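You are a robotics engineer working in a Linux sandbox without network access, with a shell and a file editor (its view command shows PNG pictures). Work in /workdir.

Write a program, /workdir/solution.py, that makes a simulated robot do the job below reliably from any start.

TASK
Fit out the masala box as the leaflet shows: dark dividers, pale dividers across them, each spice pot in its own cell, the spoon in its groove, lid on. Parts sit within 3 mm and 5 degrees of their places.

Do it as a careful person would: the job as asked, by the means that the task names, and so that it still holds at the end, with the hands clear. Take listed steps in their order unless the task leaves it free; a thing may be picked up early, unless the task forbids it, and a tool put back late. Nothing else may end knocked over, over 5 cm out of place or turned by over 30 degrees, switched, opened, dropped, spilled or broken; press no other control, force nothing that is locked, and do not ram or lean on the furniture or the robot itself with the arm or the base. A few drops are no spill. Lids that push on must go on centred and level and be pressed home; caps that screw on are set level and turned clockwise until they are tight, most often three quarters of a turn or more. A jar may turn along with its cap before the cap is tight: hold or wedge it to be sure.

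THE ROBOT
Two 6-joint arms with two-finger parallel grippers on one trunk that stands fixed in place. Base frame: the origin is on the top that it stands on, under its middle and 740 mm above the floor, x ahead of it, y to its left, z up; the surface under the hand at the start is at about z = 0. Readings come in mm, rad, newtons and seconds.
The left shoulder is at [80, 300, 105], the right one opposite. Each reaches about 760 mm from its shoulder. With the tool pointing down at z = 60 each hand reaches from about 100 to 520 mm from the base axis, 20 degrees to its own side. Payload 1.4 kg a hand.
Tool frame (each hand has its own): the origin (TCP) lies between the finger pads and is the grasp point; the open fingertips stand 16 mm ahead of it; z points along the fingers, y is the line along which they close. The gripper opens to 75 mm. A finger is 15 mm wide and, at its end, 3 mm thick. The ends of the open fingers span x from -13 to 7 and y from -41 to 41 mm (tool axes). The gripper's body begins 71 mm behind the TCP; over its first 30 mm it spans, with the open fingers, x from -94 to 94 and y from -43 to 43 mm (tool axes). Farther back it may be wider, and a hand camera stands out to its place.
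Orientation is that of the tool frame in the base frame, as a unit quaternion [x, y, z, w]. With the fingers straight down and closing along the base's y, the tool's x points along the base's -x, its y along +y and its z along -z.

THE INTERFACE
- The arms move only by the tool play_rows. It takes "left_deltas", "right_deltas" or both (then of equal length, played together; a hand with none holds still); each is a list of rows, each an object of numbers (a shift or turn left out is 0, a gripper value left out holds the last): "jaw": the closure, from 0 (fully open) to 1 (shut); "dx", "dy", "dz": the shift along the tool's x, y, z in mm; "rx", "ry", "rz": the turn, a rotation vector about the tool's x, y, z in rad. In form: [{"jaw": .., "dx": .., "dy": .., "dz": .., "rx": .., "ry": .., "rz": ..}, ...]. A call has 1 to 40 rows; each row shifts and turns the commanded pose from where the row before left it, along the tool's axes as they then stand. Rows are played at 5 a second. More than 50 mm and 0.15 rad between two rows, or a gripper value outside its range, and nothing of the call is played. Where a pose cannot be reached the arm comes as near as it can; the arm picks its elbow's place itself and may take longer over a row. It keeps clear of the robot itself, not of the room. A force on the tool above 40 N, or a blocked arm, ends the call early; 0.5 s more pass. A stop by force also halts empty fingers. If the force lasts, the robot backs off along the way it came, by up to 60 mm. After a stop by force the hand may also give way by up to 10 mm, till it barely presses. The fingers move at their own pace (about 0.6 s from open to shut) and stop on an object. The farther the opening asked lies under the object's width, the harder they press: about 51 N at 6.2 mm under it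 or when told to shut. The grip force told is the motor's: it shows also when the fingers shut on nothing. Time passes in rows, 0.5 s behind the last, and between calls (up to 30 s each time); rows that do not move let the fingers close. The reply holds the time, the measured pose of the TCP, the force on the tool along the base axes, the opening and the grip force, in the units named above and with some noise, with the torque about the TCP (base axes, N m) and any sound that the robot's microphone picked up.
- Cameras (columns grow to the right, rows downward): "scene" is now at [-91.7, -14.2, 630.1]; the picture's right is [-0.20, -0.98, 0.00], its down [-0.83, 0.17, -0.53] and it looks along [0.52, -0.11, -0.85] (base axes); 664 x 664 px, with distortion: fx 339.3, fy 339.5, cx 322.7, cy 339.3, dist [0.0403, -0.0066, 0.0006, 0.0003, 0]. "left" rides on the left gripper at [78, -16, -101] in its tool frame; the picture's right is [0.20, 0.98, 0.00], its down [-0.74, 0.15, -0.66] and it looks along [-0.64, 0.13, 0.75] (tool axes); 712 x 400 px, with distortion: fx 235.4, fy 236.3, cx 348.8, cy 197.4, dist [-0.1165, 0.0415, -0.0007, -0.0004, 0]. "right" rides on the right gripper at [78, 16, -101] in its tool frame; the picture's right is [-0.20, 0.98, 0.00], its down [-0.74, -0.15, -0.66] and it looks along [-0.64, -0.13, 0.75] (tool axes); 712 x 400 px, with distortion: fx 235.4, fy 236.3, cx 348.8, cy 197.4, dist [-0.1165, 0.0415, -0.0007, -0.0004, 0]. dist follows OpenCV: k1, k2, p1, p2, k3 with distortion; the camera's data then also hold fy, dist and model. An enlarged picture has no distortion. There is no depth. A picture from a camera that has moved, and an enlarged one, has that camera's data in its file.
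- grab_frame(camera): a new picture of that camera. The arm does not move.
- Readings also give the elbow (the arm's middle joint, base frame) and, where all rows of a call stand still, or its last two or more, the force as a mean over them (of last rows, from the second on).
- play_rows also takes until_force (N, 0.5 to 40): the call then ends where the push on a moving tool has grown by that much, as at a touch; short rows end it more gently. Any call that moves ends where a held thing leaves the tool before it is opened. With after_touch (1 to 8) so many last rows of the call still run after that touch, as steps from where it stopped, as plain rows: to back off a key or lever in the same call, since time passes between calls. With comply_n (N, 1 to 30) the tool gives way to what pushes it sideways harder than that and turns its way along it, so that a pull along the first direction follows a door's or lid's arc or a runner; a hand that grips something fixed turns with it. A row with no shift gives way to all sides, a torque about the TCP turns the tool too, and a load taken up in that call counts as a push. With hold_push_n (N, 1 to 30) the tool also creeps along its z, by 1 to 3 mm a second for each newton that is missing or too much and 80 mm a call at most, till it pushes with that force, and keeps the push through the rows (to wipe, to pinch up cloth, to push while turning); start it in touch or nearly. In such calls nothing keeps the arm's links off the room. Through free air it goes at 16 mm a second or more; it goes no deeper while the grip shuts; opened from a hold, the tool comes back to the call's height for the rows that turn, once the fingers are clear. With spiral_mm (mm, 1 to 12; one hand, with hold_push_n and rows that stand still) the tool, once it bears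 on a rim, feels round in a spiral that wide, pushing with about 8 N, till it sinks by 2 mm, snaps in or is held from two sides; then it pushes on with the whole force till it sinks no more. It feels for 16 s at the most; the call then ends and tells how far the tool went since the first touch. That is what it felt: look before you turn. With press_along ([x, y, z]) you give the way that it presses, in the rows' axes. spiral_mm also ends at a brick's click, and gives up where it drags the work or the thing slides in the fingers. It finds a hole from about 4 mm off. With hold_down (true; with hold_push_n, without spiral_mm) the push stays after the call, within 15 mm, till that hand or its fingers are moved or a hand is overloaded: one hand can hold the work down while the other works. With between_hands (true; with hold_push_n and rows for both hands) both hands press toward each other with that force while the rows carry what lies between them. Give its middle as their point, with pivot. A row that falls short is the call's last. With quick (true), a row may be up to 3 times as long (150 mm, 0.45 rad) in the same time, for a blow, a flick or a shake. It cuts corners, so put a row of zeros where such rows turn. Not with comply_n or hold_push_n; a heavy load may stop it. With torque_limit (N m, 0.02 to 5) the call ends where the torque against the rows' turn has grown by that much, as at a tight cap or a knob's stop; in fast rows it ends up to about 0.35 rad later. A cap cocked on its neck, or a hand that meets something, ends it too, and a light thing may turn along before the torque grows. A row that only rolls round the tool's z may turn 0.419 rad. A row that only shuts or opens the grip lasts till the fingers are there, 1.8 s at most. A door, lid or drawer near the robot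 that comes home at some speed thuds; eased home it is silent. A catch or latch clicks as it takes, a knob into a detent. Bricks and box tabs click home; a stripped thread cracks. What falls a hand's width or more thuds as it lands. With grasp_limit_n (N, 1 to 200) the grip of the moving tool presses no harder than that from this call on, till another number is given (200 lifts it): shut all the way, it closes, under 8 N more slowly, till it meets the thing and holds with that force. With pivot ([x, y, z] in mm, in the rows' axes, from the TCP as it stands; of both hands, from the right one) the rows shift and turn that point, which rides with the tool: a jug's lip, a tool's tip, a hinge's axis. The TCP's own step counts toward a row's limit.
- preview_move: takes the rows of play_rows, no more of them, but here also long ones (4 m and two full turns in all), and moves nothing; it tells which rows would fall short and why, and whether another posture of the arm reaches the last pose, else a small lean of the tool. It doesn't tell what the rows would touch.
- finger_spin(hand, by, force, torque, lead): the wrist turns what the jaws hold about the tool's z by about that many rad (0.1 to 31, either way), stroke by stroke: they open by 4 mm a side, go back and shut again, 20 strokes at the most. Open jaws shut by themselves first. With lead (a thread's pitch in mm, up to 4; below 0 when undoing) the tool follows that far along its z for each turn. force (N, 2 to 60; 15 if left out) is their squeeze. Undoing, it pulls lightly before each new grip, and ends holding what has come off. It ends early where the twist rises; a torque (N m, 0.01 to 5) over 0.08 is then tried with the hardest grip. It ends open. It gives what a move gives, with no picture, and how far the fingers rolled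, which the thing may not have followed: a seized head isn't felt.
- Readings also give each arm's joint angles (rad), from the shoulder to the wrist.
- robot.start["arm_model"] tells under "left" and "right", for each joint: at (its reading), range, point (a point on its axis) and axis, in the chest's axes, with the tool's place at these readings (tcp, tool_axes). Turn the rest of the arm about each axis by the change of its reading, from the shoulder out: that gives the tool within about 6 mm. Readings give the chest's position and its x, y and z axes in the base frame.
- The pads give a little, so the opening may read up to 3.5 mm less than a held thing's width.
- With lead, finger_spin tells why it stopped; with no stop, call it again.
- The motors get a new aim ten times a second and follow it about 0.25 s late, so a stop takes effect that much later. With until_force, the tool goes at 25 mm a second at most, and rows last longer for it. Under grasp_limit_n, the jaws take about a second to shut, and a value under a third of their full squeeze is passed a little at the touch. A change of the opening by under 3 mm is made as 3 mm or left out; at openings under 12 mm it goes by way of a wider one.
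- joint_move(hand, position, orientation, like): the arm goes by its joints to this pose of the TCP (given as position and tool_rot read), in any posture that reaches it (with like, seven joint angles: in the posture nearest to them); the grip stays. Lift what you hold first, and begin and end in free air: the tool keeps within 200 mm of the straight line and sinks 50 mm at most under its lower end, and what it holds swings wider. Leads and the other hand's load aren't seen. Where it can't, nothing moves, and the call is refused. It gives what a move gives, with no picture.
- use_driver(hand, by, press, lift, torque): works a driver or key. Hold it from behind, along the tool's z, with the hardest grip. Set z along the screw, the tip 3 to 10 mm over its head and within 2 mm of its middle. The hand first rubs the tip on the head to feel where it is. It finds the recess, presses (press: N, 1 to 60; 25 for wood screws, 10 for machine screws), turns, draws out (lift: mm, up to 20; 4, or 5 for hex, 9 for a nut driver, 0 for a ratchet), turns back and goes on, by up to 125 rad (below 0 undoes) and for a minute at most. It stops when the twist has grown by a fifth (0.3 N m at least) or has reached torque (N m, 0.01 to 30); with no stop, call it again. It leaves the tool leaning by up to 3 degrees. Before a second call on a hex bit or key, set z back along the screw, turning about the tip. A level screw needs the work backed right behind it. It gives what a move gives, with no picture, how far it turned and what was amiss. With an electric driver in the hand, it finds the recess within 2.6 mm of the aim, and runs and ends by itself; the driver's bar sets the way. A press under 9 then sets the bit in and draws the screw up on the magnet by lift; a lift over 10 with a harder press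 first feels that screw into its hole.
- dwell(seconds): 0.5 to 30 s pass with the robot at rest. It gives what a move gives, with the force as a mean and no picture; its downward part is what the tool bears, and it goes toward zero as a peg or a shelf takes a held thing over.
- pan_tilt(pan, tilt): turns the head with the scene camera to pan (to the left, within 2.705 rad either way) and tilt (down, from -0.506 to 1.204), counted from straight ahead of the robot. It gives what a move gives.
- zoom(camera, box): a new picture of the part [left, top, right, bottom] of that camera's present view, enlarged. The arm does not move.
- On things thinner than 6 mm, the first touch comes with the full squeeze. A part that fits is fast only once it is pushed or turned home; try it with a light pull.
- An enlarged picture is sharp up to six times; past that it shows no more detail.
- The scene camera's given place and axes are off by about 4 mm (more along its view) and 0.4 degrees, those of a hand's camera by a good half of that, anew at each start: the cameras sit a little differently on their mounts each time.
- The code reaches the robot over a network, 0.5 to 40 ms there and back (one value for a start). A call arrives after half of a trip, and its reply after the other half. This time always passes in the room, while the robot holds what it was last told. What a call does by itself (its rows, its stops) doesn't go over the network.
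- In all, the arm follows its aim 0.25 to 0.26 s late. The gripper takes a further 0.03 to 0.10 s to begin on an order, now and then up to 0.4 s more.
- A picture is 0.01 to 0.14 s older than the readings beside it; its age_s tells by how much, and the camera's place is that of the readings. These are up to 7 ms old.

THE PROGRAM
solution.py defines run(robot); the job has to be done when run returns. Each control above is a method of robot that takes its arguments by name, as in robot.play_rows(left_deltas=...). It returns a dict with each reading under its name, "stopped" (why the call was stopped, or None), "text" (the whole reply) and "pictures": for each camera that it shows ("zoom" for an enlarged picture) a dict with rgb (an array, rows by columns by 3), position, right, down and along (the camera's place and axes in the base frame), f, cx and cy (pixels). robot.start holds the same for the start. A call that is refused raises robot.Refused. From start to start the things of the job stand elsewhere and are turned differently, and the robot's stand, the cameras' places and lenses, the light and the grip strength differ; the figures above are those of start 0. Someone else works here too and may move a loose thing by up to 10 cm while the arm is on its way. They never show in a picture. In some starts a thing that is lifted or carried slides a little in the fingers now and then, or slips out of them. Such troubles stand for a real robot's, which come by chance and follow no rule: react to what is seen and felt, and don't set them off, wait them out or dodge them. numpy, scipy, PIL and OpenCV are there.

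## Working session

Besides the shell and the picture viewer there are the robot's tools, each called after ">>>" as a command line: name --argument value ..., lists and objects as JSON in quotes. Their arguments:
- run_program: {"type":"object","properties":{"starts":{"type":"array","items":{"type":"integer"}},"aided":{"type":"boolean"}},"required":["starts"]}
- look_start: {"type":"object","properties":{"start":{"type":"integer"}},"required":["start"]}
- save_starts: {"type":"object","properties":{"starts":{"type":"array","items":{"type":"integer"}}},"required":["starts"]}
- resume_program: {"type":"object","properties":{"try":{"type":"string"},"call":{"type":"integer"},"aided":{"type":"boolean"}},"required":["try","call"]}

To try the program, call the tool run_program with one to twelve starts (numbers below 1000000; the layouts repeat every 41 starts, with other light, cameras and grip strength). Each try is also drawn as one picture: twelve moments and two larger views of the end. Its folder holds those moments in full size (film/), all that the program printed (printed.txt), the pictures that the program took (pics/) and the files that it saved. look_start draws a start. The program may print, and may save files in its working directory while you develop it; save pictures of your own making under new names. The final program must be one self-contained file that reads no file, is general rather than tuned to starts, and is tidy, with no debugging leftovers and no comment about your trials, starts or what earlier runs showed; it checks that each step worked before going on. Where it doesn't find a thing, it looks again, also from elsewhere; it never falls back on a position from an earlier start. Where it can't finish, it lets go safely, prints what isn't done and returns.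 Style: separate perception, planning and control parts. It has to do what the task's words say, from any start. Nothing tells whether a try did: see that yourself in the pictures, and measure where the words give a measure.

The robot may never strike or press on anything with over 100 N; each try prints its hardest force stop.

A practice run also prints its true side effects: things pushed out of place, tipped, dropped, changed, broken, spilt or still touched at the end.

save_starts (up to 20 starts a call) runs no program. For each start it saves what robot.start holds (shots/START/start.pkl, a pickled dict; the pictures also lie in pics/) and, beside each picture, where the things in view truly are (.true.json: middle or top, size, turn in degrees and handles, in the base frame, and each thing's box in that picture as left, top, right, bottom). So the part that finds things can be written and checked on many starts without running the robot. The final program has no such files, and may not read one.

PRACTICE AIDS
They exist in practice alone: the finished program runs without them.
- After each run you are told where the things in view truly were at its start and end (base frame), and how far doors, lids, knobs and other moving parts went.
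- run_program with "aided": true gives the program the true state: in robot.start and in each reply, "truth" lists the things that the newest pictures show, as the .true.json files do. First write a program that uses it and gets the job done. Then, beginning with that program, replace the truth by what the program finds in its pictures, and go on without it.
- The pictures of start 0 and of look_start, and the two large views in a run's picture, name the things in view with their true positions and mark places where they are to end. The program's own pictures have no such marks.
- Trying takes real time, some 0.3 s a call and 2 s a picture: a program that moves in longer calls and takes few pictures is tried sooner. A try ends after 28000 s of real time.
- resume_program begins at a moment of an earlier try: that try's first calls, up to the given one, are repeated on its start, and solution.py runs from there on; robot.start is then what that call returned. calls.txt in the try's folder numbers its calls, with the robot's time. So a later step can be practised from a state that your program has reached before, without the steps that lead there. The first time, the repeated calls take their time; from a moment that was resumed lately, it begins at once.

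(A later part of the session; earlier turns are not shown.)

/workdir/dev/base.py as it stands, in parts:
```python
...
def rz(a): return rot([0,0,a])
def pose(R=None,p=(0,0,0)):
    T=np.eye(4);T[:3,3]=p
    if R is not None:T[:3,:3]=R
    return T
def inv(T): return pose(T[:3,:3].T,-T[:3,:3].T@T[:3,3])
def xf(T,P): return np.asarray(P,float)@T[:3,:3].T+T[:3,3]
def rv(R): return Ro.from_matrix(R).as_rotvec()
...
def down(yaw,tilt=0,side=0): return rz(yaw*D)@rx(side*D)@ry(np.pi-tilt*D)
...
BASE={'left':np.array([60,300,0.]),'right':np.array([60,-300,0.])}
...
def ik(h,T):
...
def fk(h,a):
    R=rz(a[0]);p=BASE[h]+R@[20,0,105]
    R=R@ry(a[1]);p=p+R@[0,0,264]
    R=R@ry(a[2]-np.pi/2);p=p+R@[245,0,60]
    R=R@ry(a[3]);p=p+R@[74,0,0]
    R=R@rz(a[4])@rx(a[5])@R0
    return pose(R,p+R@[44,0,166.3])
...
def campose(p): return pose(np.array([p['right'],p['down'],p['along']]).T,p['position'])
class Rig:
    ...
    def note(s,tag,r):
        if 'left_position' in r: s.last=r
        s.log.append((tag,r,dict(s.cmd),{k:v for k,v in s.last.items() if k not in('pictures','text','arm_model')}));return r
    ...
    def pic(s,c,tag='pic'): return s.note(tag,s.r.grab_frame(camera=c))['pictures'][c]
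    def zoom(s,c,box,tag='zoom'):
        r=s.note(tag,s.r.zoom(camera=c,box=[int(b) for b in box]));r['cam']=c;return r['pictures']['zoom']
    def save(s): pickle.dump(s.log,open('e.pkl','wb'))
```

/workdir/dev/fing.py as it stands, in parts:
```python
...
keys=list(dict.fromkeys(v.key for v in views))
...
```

```bash
cd /workdir; ls shots/8 shots/8/pics; python3 - <<'E'
import json,glob,pickle
f=glob.glob('shots/8/pics/*scene*.true.json')[0]
t=json.load(open(f))
print(type(t))
for x in (t if isinstance(t,list) else t.get('things',t)): print(x)
s=pickle.load(open('shots/8/start.pkl','rb'))
print(s.keys())
print(s['text'][:1500])
E
cat dev/fing.py | head -80; cat dev/t2.py; cat dev/summ.py
```

```text
shots/8:
pics
start.pkl

shots/8/pics:
000_left.json
000_left.png
000_left.true.json
000_right.json
000_right.png
000_right.true.json
000_scene.json
000_scene.png
000_scene.true.json
<class 'dict'>
{'name': 'wooden masala box', 'centre': [428.0, -52.0, 17.0], 'size': [196.0, 228.0, 34.0], 'yaw': -93.0, 'tilt': 0, 'foot_top_z': [0.0, 34.0], 'box': [298, 261, 388, 346]}
{'name': 'dark divider', 'centre': [429.0, 161.0, 19.0], 'size': [175.0, 4.0, 26.0], 'yaw': -2.0, 'tilt': 0, 'foot_top_z': [6.0, 32.0], 'box': [247, 268, 261, 331]}
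{'name': 'pale divider', 'centre': [427.0, 105.0, 19.0], 'size': [175.0, 4.0, 26.0], 'yaw': -2.0, 'tilt': 0, 'foot_top_z': [6.0, 32.0], 'box': [272, 269, 283, 332]}
{'name': 'dark divider', 'centre': [428.0, 133.0, 19.0], 'size': [175.0, 4.0, 26.0], 'yaw': -2.0, 'tilt': 0, 'foot_top_z': [6.0, 32.0], 'box': [259, 269, 271, 332]}
{'name': 'pale divider', 'centre': [426.0, 77.0, 19.0], 'size': [175.0, 4.0, 26.0], 'yaw': -2.0, 'tilt': 0, 'foot_top_z': [6.0, 32.0], 'box': [284, 270, 293, 333]}
{'name': 'yellow turmeric pot', 'centre': [250.0, -260.0, 21.0], 'size': [50.0, 50.0, 42.0], 'yaw': 113.0, 'tilt': 0, 'foot_top_z': [0.0, 42.0], 'box': [430, 349, 461, 380]}
{'name': 'red chilli pot', 'centre': [526.0, 243.0, 21.0], 'size': [50.0, 50.0, 42.0], 'yaw': 79.0, 'tilt': 0, 'foot_top_z': [0.0, 42.0], 'box': [214, 255, 238, 281]}
{'name': 'green cardamom pot', 'centre': [231.0, -383.0, 21.0], 'size': [50.0, 50.0, 42.0], 'yaw': -96.0, 'tilt': 0, 'foot_top_z': [0.0, 42.0], 'box': [492, 357, 511, 386]}
{'name': 'black mustard pot', 'centre': [269.0, 420.0, 21.0], 'size': [50.0, 50.0, 42.0], 'yaw': -159.0, 'tilt': 0, 'foot_top_z': [0.0, 42.0], 'box': [127, 342, 138, 365]}
{'name': 'white salt pot', 'centre': [408.0, 385.0, 21.0], 'size': [50.0, 50.0, 42.0], 'yaw': 4.0, 'tilt': 0, 'foot_top_z': [0.0, 42.0], 'box': [142, 290, 171, 318]}
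{'name': 'brown cumin pot', 'centre': [149.0, -192.0, 21.0], 'size': [50.0, 50.0, 42.0], 'yaw': -122.0, 'tilt': 0, 'foot_top_z': [0.0, 42.0], 'box': [405, 394, 437, 426]}
{'name': 'orange mace pot', 'centre': [417.0, 217.0, 21.0], 'size': [50.0, 50.0, 42.0], 'yaw': -2.0, 'tilt': 0, 'foot_top_z': [0.0, 42.0], 'box': [217, 288, 243, 315]}
{'name': 'pink rose petal pot', 'centre': [125.0, 99.0, 21.0], 'size': [50.0, 50.0, 42.0], 'yaw': -112.0, 'tilt': 0, 'foot_top_z': [0.0, 42.0], 'box': [254, 405, 283, 438]}
{'name': 'beige sesame pot', 'centre': [269.0, 126.0, 21.0], 'size': [50.0, 50.0, 42.0], 'yaw': 12.0, 'tilt': 0, 'foot_top_z': [0.0, 42.0], 'box': [248, 340, 275, 371]}
{'name': 'little wooden spice spoon', 'centre': [247.0, -96.0, 16.0], 'size': [112.0, 22.0, 7.0], 'yaw': -124.0, 'tilt': 0, 'foot_top_z': [12.0, 19.0], 'box': [343, 352, 392, 382]}
{'name': 'glazed masala box lid', 'centre': [405.0, -294.0, 28.0], 'size': [196.0, 228.0, 56.0], 'yaw': -4.0, 'tilt': 0, 'foot_top_z': [0.0, 56.0], 'box': [394, 270, 510, 350]}
dict_keys(['stopped', 'text', 'clock', 'left_position', 'left_tool_rot', 'left_ft_force', 'left_ft_torque', 'left_opening', 'left_grasp_force', 'left_joint angles', 'left_elbow', 'right_position', 'right_tool_rot', 'right_ft_force', 'right_ft_torque', 'right_opening', 'right_grasp_force', 'right_joint angles', 'right_elbow', 'chest position', 'chest axes', 'head pan, tilt', 'pictures', 'arm_model'])
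clock: 0.0
left_position: [398.9, 296.4, 117.0]
left_tool_rot: [0.0, 1.0, -0.003, -0.006]
left_ft_force: [-0.6, 0.2, 0.3]
left_ft_torque: [-0.04, -0.03, 0.01]
left_opening: 75.1
left_grasp_force: 0.1
left_joint angles: [0.007, 0.449, 0.0, 1.307, 1.398, 1.566, 0.007]
left_elbow: [194.1, 299.1, 342.9]
right_position: [399.1, -296.5, 119.0]
right_tool_rot: [0.0, 1.0, 0.003, -0.014]
right_ft_force: [0.0, -0.2, -0.2]
right_ft_torque: [0.01, 0.0, -0.03]
right_opening: 75.1
right_grasp_force: 0.1
right_joint angles: [0.007, 0.464, 0.0, 1.279, 1.426, 1.566, 0.007]
right_elbow: [198.0, -299.0, 341.0]
chest position: [0.1, 0.1, 104.9]
chest axes: [[1.0, 0.0, 0.0], [0.0, 1.0, 0.0], [0.0, 0.0, 1.0]]
head pan, tilt: [0.005, 0.991]
from fit0 import *
from scipy.optimize import least_squares
from scipy.sparse import lil_matrix
np.set_printoptions(precision=2,suppress=True,linewidth=170)
views=[]
def add(v,h,r,key,w): v.M=inv(reading(r,h))@v.T;v.open=r[h+'_opening'];v.key=key;v.w=w;v.h=h;views.append(v)
V6=logviews('../runs/006_start8');V7=logviews('../runs/007_start8')
for v in [x for x in V6 if x.tag=='fingz']+[x for x in V6 if x.tag=='boxz'][::2]+V7[6:8]+[V7[11],V7[15],V7[17],V7[19],V7[21]]: add(v,v.cam,v.read,(8,v.cam),1)
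for s in range(40):
    d=pickle.load(open(f'../shots/{s}/start.pkl','rb'))
    for h in('left','right'): add(View(d['pictures'][h]),h,d,(s,h),1)
keys=list(dict.fromkeys(v.key for v in views))
NOM={h:np.mean([v.M for v in views if v.h==h and v.f[0]<240],0) for h in BASE};print(NOM)
for h in NOM: NOM[h][:3,:3]=Ro.from_matrix(NOM[h][:3,:3]).as_matrix()
W=np.array([(-45,1,-24),(-5,0,15),(5,0,16),(5,2.7,16),(6.5,8,-9),(6.5,20,-40)],float);W0=W.copy()
seg=np.array([(i,t) for i,ts in enumerate([np.linspace(.05,.9,16),[.3,.5,.7],[.5,.5],np.linspace(.1,.85,10),np.linspace(.15,1,12)]) for t in ts]);si=seg[:,0].astype(int);st=seg[:,1:]
E={k:np.zeros(6) for k in keys}
def pts(W,v):
    P=W[si]*(1-st)+W[si+1]*st;Tn=W[si+1]-W[si];o=[0,v.open/2,0];m=[1,-1,1]
    return np.vstack([P+o,(P+o)*m]),np.vstack([Tn,Tn*m])
for reach,sig in((6,4),(5,3),(4,2),(3,1),(3,.7),(3,.5),(3,.5)):
    obs=[]
    for v in views:
        z=v.f[0]/235;P,Tn=pts(W,v);C=NOM[v.h]@expd(E[v.key]);uv=v.project(P,C);t=v.project(P+.01*Tn,C)-uv;t/=np.linalg.norm(t,axis=1)[:,None];n=np.c_[t[:,1],-t[:,0]]
        side=np.repeat([1,-1],len(si));n*=side[:,None]
        ok=(uv[:,1]<v.rgb.shape[0]-4)&(uv[:,1]>4)&((np.tile(si,2)>=3)|(v.open>70))
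        if v.open<10: ok&=np.tile(si,2)>=3
        off,s,g=peaks(feat(v,'all'),uv,n,int(reach*z))
        q=s**2/(s**2+.3**2)/(1+(off/(2*sig*z))**2);j=q.argmax(1);ar=np.arange(len(j))
        obs.append((ok,n,uv+n*off[ar,j][:,None],q[ar,j]**.5))
    def f(x):
        Wx=x[:18].reshape(6,3);r=[(Wx-W0).ravel()/3,x[18:]/np.tile([2,2,2,.25*D,.25*D,.25*D],len(keys))]
        for v,(ok,n,tg,q) in zip(views,obs):
            k=keys.index(v.key);e=((v.project(pts(Wx,v)[0],NOM[v.h]@expd(x[18+6*k:24+6*k]))-tg)*n).sum(1)/sig
            r.append((q*np.sign(e)*np.sqrt(np.log1p(e*e)))[ok])
        return np.concatenate(r)
    x=np.r_[W.ravel(),np.concatenate([E[k] for k in keys])]
    S=lil_matrix((len(f(x)),len(x)));S.setdiag(1);S[len(x):,:]=0;o=len(x)
    for v,ob in zip(views,obs):
        k=keys.index(v.key);m=ob[0].sum();S[o:o+m,:18]=1;S[o:o+m,18+6*k:24+6*k]=1;o+=m
    r=least_squares(f,x,jac_sparsity=S,x_scale='jac',max_nfev=12);W=r.x[:18].reshape(6,3);E={k:r.x[18+6*i:24+6*i] for i,k in enumerate(keys)}
    A=np.array(list(E.values()))/[1,1,1,D,D,D];print(r.cost,W.round(2).tolist(),A.mean(0),A.std(0),A[:2])
ims=[]
for v in [views[i] for i in(0,1,6,12,13,14)]:
    im=cv2.resize(gam(v.rgb),(712,400));uv=v.project(pts(W,v)[0],NOM[v.h]@expd(E[v.key]))*[1,400/v.rgb.shape[0]]
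    for p in uv: cv2.circle(im,tuple((p*16).astype(int)),18,(255,255,0),-1,cv2.LINE_AA,4)
    ims.append(im)
save('a.png',np.vstack([np.hstack(ims[i:i+2]) for i in(0,2,4)]))
from fit0 import *
from scipy.optimize import least_squares
np.set_printoptions(precision=2,suppress=True,linewidth=150)
res=pickle.load(open('res2.pkl','rb'));sh=Shape(box_blocks())
res=[(v,fit(v,sh,T,FINE,greymask(v))[0]) for v,T in res[1:]]
def model(x,v,mode):
    h=v.cam;o=3 if h=='right' else 21
    Tt=reading(v.read,h);M=inv(Tt)@v.T;q=ik(h,Tt)
    return fk(h,q+x[o:o+6]*D)@expd(np.r_[x[o+12:o+15],x[o+15:o+18]*D])@M@expd(np.r_[x[o+6:o+9],x[o+9:o+12]*D]),M
for mode in(0,1):
  def f(x):
    B=pose(rz((-93+x[2])*D),[428+x[0],-52+x[1],0]);r=[]
    for v,T in res:
        C,M=model(x,v,mode);E=inv(C@inv(M))@B@inv(T)@inv(M);r+=[*E[:3,3]/0.3,*rv(E[:3,:3])/D/0.1]
    sg=np.r_[[2]*6,[2]*3,[.25]*3,[1e-3]*3,[3 if mode else 1e-3]*3]
    return np.r_[r,x/np.r_[.3,.3,.3,sg,sg]]
  r=least_squares(f,np.zeros(39));print(r.x[:3]);print(r.x[3:].reshape(2,-1));print(r.fun[:len(res)*6].reshape(-1,6)*[.3,.3,.3,.1,.1,.1])
import json,pickle,numpy as np
for s in range(40):
    T={}
    for c in ['scene','left','right']:
        for t in json.load(open(f'shots/{s}/pics/000_{c}.true.json'))['things']:
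            T[(t['name'],tuple(t['centre']))]=t
    d=pickle.load(open(f'shots/{s}/start.pkl','rb'))
    sc=d['pictures']['scene']
    print(s,'f',sc['f'],sc['rgb'].shape,sc['position'],d['head pan, tilt'],'hand f',d['pictures']['left']['f'],d['pictures']['left']['rgb'].shape, d['left_position'],d['right_position'],d['chest position'])
    print('   ',' | '.join(f"{t['name'].split()[0] if 'pot' in t['name'] or 'div' in t['name'] else t['name'].split()[-1]} {t['centre'][0]:.0f},{t['centre'][1]:.0f}"+('' if 'pot' in t['name'] else f" y{t['yaw']:.0f}") for t in T.values()))
    print('   ',set((t['name'].split()[-1],tuple(t['size']),tuple(t['foot_top_z'])) for t in T.values()))
```

View /workdir/start0/pics/000_scene.png

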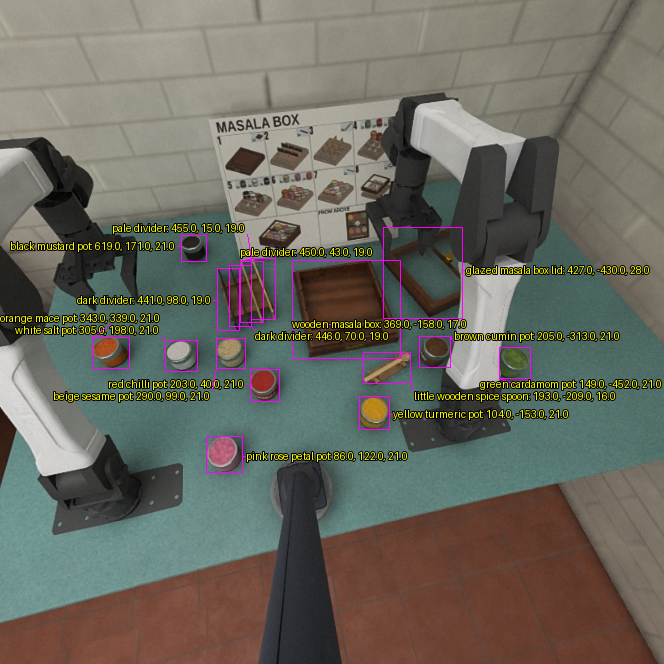

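```bash
cd /workdir; cat > dev/x/e5.py <<'E'
def both(g,Ts):
    rows={}
    for h in Ts:
        rows[h+'_deltas']=[]
        for T in Ts[h]:
            d=inv(g.cmd[h])@T;g.cmd[h]=T
            rows[h+'_deltas'].append(dict(zip(('dx','dy','dz','rx','ry','rz'),map(float,[*d[:3,3],*rv(d[:3,:3])]))))
    return g.note('rows',g.r.play_rows(**rows))
def run(robot):
    g=Rig(robot)
    for h in BASE:
        p=robot.start['pictures'][h];H,W=p['rgb'].shape[:2]
        g.zoom(h,[p['cx']-0.55*p['f'],p['cy']-0.62*p['f'],p['cx']+0.55*p['f'],p['cy']],'fz')
    Ts={}
    for h,s in(('left',1),('right',-1)):
        a=ik(h,g.cmd[h]);m=ik(h,pose(down(a[0]/D,25),BASE[h]+rz(a[0])@[310,0,260]));b=m.copy();b[0]=s*63*D
        Ts[h]=[fk(h,a+(m-a)*i/12) for i in range(1,13)]+[fk(h,m+(b-m)*i/14) for i in range(1,15)]
    both(g,Ts)
    p=g.pic('scene','full');H,W=p['rgb'].shape[:2]
    for x in (0,1,2):
        for y in (0,1): g.zoom('scene',[x*W*0.3,H*(0.15+0.3*y),x*W*0.3+W*0.4-1,H*(0.15+0.3*y+0.4)],'mos')
    T=campose(p);tr=[t for t in g.log[-7][1]['truth']['things'] if t['name'].startswith('wooden masala')] if isinstance(g.log[-7][1]['truth'],dict) else [t for t in g.log[-7][1]['truth'] if t['name'].startswith('wooden masala')]
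    c=np.array(tr[0]['centre'])+[220,0,130]
    Q=xf(inv(T),c);u=Q[:2]/Q[2]*p['f']+[p['cx'],p['cy']];half=0.4*p['f']
    g.zoom('scene',[u[0]-half,max(0,u[1]-half),u[0]+half,u[1]+half],'leaf')
    g.save()
E
cat dev/base.py dev/x/e5.py > solution.py
python3 - <<'E'
import pickle
s=pickle.load(open('/workdir/shots/8/start.pkl','rb'))
for j in s['arm_model']['left']['joints'] if 'joints' in s['arm_model']['left'] else s['arm_model']['left'].items(): print(j)
E
python3 dev/summ.py | awk 'NR%3==1{printf "%s f%s %s %s hf%s %s %s| ", $1,$3,$4,$5,$14,$15,$16} NR%3==2{print}' | sed -E 's/(yellow|red|green|black|white|brown|orange|pink|beige|pale) [-0-9]+,[-0-9]+( y[-0-9]+)? \| //g' | cut -c1-170
```

```text
('at', [0.00716, 0.44785, 0.0, 1.3076, 1.39871, 1.56591, 0.00646])
('range', [[-2.58309, 3.01942], [-1.53589, 2.05949], [0.0, 0.0], [0.03491, 3.05433], [-1.53589, 1.53589], [0.03491, 3.10669], [-2.05949, 2.05949]])
('point', [[60.0, 300.0, -40.9], [80.0, 299.8, 0.0], [80.0, 299.8, 0.0], [194.3, 299.0, 238.0], [446.2, 297.2, 251.9], [484.7, 297.0, 177.4], [444.8, 297.1, 142.7]])
('axis', [[0.0, 0.0, -1.0], [0.0072, 1.0, 0.0], [0.0, 0.0, 0.0], [0.0072, 1.0, 0.0], [0.0072, 1.0, 0.0], [0.9999, -0.0072, -0.0128], [0.0128, 0.0048, 0.9999]])
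('slides', [False, False, False, False, False, False, False])
('tcp', [399.1, 296.5, 12.2])
('tool_axes', [[-0.9999, 0.0007, 0.0128], [0.0007, 1.0, -0.0048], [-0.0128, -0.0048, -0.9999]])
0 f339.3 (664, 664, hf235.4 (400, 712,|     box 369,-158 y-91 | dark 441,98 y9 | dark 446,70 y9 | spoon 193,-209 y-70 | lid 427,-430 y15
1 f251.1 (664, 664, hf235.4 (400, 712,|     box 327,-53 y-89 | dark 414,191 y-13 | dark 407,164 y-13 | spoon 166,-69 y-83 | lid 390,-327 y4
2 f328.0 (664, 664, hf235.4 (400, 712,|     box 387,135 y-85 | dark 348,388 y19 | dark 357,361 y19 | spoon 199,189 y-127 | lid 473,-235 y-81 | divider 361,348 y-71
3 f255.0 (664, 664, hf235.4 (400, 712,|     box 413,-97 y-98 | dark 425,131 y-2 | dark 424,103 y-2 | spoon 182,-141 y-101 | lid 413,-486 y-105
4 f247.0 (664, 664, hf235.4 (400, 712,|     box 401,-223 y-160 | dark 399,71 y14 | dark 406,44 y14 | spoon 213,-146 y-98 | lid 491,-528 y-101
5 f285.9 (664, 664, hf235.4 (400, 712,|     box 374,-259 y-85 | dark 400,76 y3 | dark 401,49 y3 | spoon 199,-121 y-112 | lid 400,-511 y79
6 f337.1 (664, 664, hf235.4 (400, 712,|     box 409,160 y-89 | dark 403,397 y18 | dark 411,370 y18 | spoon 235,211 y-73 | lid 420,-100 y0 | divider 415,357 y-72
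7 f282.1 (664, 664, hf235.4 (400, 712,|     box 391,-54 y-93 | dark 406,182 y12 | dark 412,154 y12 | spoon 231,-85 y-102 | lid 420,-308 y-6
8 f331.1 (664, 664, hf235.4 (400, 712,|     box 428,-52 y-93 | dark 429,161 y-2 | dark 428,133 y-2 | spoon 247,-96 y-124 | lid 405,-294 y-4
9 f312.8 (664, 664, hff 235.4 (400,|     box 388,72 y-93 | dark 421,286 y-2 | dark 420,258 y-2 | spoon 190,123 y-97 | lid 385,-254 y12 | divider 419,244 y-92
10 f269.9 (664, 664, hff 235.4 (400,|     box 397,-135 y-83 | dark 459,113 y-7 | dark 455,85 y-7 | spoon 226,-109 y-96 | lid 409,-452 y-15
11 f337.5 (664, 664, hf235.4 (400, 712,|     box 374,-262 y-93 | dark 359,-7 y-6 | dark 356,-35 y-6 | spoon 217,-263 y-99 | lid 423,-539 y8 | rest 217,-263 y-99
12 f298.4 (664, 664, hf235.4 (400, 712,|     box 383,56 y-131 | dark 556,226 y-53 | dark 533,209 y-53 | spoon 249,143 y-137 | lid 190,-127 y-50
13 f282.9 (664, 664, hf235.4 (400, 712,|     box 393,-168 y-91 | dark 436,96 y3 | dark 437,68 y3 | spoon 227,-187 y-92 | lid 410,-447 y0
14 f300.7 (664, 664, hf235.4 (400, 712,|     box 420,-82 y-84 | dark 346,192 y-13 | dark 340,164 y-13 | spoon 244,-131 y-116 | lid 497,-482 y-111
15 f253.7 (664, 664, hf235.4 (400, 712,|     box 393,218 y-177 | dark 401,493 y6 | dark 404,465 y6 | spoon 250,208 y-77 | lid 439,-105 y-173
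16 f296.5 (664, 664, hf235.4 (400, 712,|     box 397,-89 y-87 | dark 409,133 y-5 | dark 407,105 y-5 | spoon 203,-101 y-97 | lid 413,-342 y170
17 f277.9 (664, 664, hf235.4 (400, 712,|     box 324,-54 y-97 | dark 315,184 y-6 | dark 312,156 y-6 | spoon 129,-64 y-129 | lid 320,-305 y0
18 f251.8 (664, 664, hf235.4 (400, 712,|     box 392,157 y-89 | dark 416,377 y2 | dark 417,349 y2 | spoon 214,68 y-115 | lid 391,-138 y-7
19 f261.0 (664, 664, hf235.4 (400, 712,|     box 390,-242 y-87 | dark 407,-22 y8 | dark 411,-50 y8 | spoon 216,-175 y-80 | lid 351,-517 y2
20 f329.5 (664, 664, hff 235.4 (400,|     box 412,47 y-85 | dark 415,293 y-11 | dark 410,265 y-11 | spoon 237,70 y-77 | lid 438,-212 y1
21 f245.4 (664, 664, hf235.4 (400, 712,|     box 411,-112 y-95 | dark 441,134 y-8 | dark 437,106 y-8 | spoon 203,-96 y-119 | lid 420,-350 y0
22 f282.3 (664, 664, hf235.4 (400, 712,|     box 421,-132 y-89 | dark 452,82 y-7 | dark 448,54 y-7 | spoon 228,-106 y-98 | lid 392,-394 y-75
23 f319.9 (664, 664, hf235.4 (400, 712,|     box 395,-93 y-88 | dark 432,156 y1 | dark 433,128 y1 | spoon 217,-109 y-56 | lid 346,-450 y171
24 f331.1 (664, 664, hf235.4 (400, 712,|     box 344,-37 y-83 | dark 394,189 y0 | dark 394,161 y0 | spoon 147,-27 y-100 | lid 381,-300 y6
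25 f249.1 (664, 664, hff 235.4 (400,|     box 384,255 y-87 | dark 435,528 y2 | dark 436,500 y2 | spoon 199,259 y-69 | lid 430,13 y0
26 f300.0 (664, 664, hf235.4 (400, 712,|     box 388,52 y-94 | dark 436,287 y-6 | dark 434,259 y-6 | spoon 198,103 y-58 | lid 433,-201 y-2
27 f293.4 (664, 664, hf235.4 (400, 712,|     box 423,39 y-89 | dark 443,280 y-2 | dark 442,252 y-2 | spoon 203,41 y-121 | lid 391,-217 y2
28 f344.3 (664, 664, hf235.4 (400, 712,|     box 391,-174 y-156 | dark 374,97 y-1 | dark 373,69 y-1 | spoon 217,-142 y-91 | lid 452,-461 y-178
29 f295.0 (664, 664, hf235.4 (400, 712,|     box 407,269 y-90 | dark 338,492 y-7 | dark 335,464 y-7 | spoon 209,235 y-128 | lid 410,18 y4
30 f273.7 (664, 664, hf235.4 (400, 712,|     box 417,-50 y-100 | dark 448,184 y-7 | dark 444,156 y-7 | spoon 219,-47 y-108 | lid 399,-348 y-79
31 f302.5 (664, 664, hf235.4 (400, 712,|     box 386,-128 y-89 | dark 437,113 y8 | dark 441,85 y8 | spoon 225,-133 y-94 | lid 418,-424 y19 | divider 443,71 y-82
32 f270.3 (664, 664, hf235.4 (400, 712,|     box 406,35 y-90 | dark 405,291 y-20 | dark 396,264 y-20 | spoon 197,-13 y-113 | lid 475,-315 y-170
33 f300.1 (664, 664, hf235.4 (400, 712,|     box 408,-56 y-98 | dark 421,234 y2 | dark 422,206 y2 | spoon 240,-118 y-87 | lid 412,-347 y-9
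34 f280.4 (664, 664, hf235.4 (400, 712,|     box 411,-155 y-92 | dark 334,64 y-7 | dark 330,36 y-7 | spoon 179,-103 y-73 | lid 388,-466 y1 | divider 329,22 y-97
35 f254.2 (664, 664, hff 235.4 (400,|     box 381,62 y180 | dark 421,301 y-2 | dark 420,273 y-2 | spoon 233,114 y-81 | lid 407,-244 y0
36 f243.7 (664, 664, hf235.4 (400, 712,|     box 428,51 y-91 | dark 377,318 y8 | dark 380,290 y8 | spoon 237,94 y-97 | lid 419,-288 y0
37 f285.5 (664, 664, hff 235.4 (400,|     box 441,44 y-1 | dark 408,297 y24 | dark 419,271 y24 | spoon 282,125 y-80 | lid 399,-236 y-2
38 f329.2 (664, 664, hf235.4 (400, 712,|     box 389,44 y-88 | dark 421,265 y-8 | dark 417,237 y-8 | spoon 239,54 y-87 | lid 406,-193 y2 | divider 416,223 y-98
39 f294.2 (664, 664, hf235.4 (400, 712,|     box 373,-26 y-93 | dark 417,210 y26 | dark 429,185 y26 | spoon 218,-64 y-94 | lid 385,-414 y-120 | divider 435,172 y-64
```

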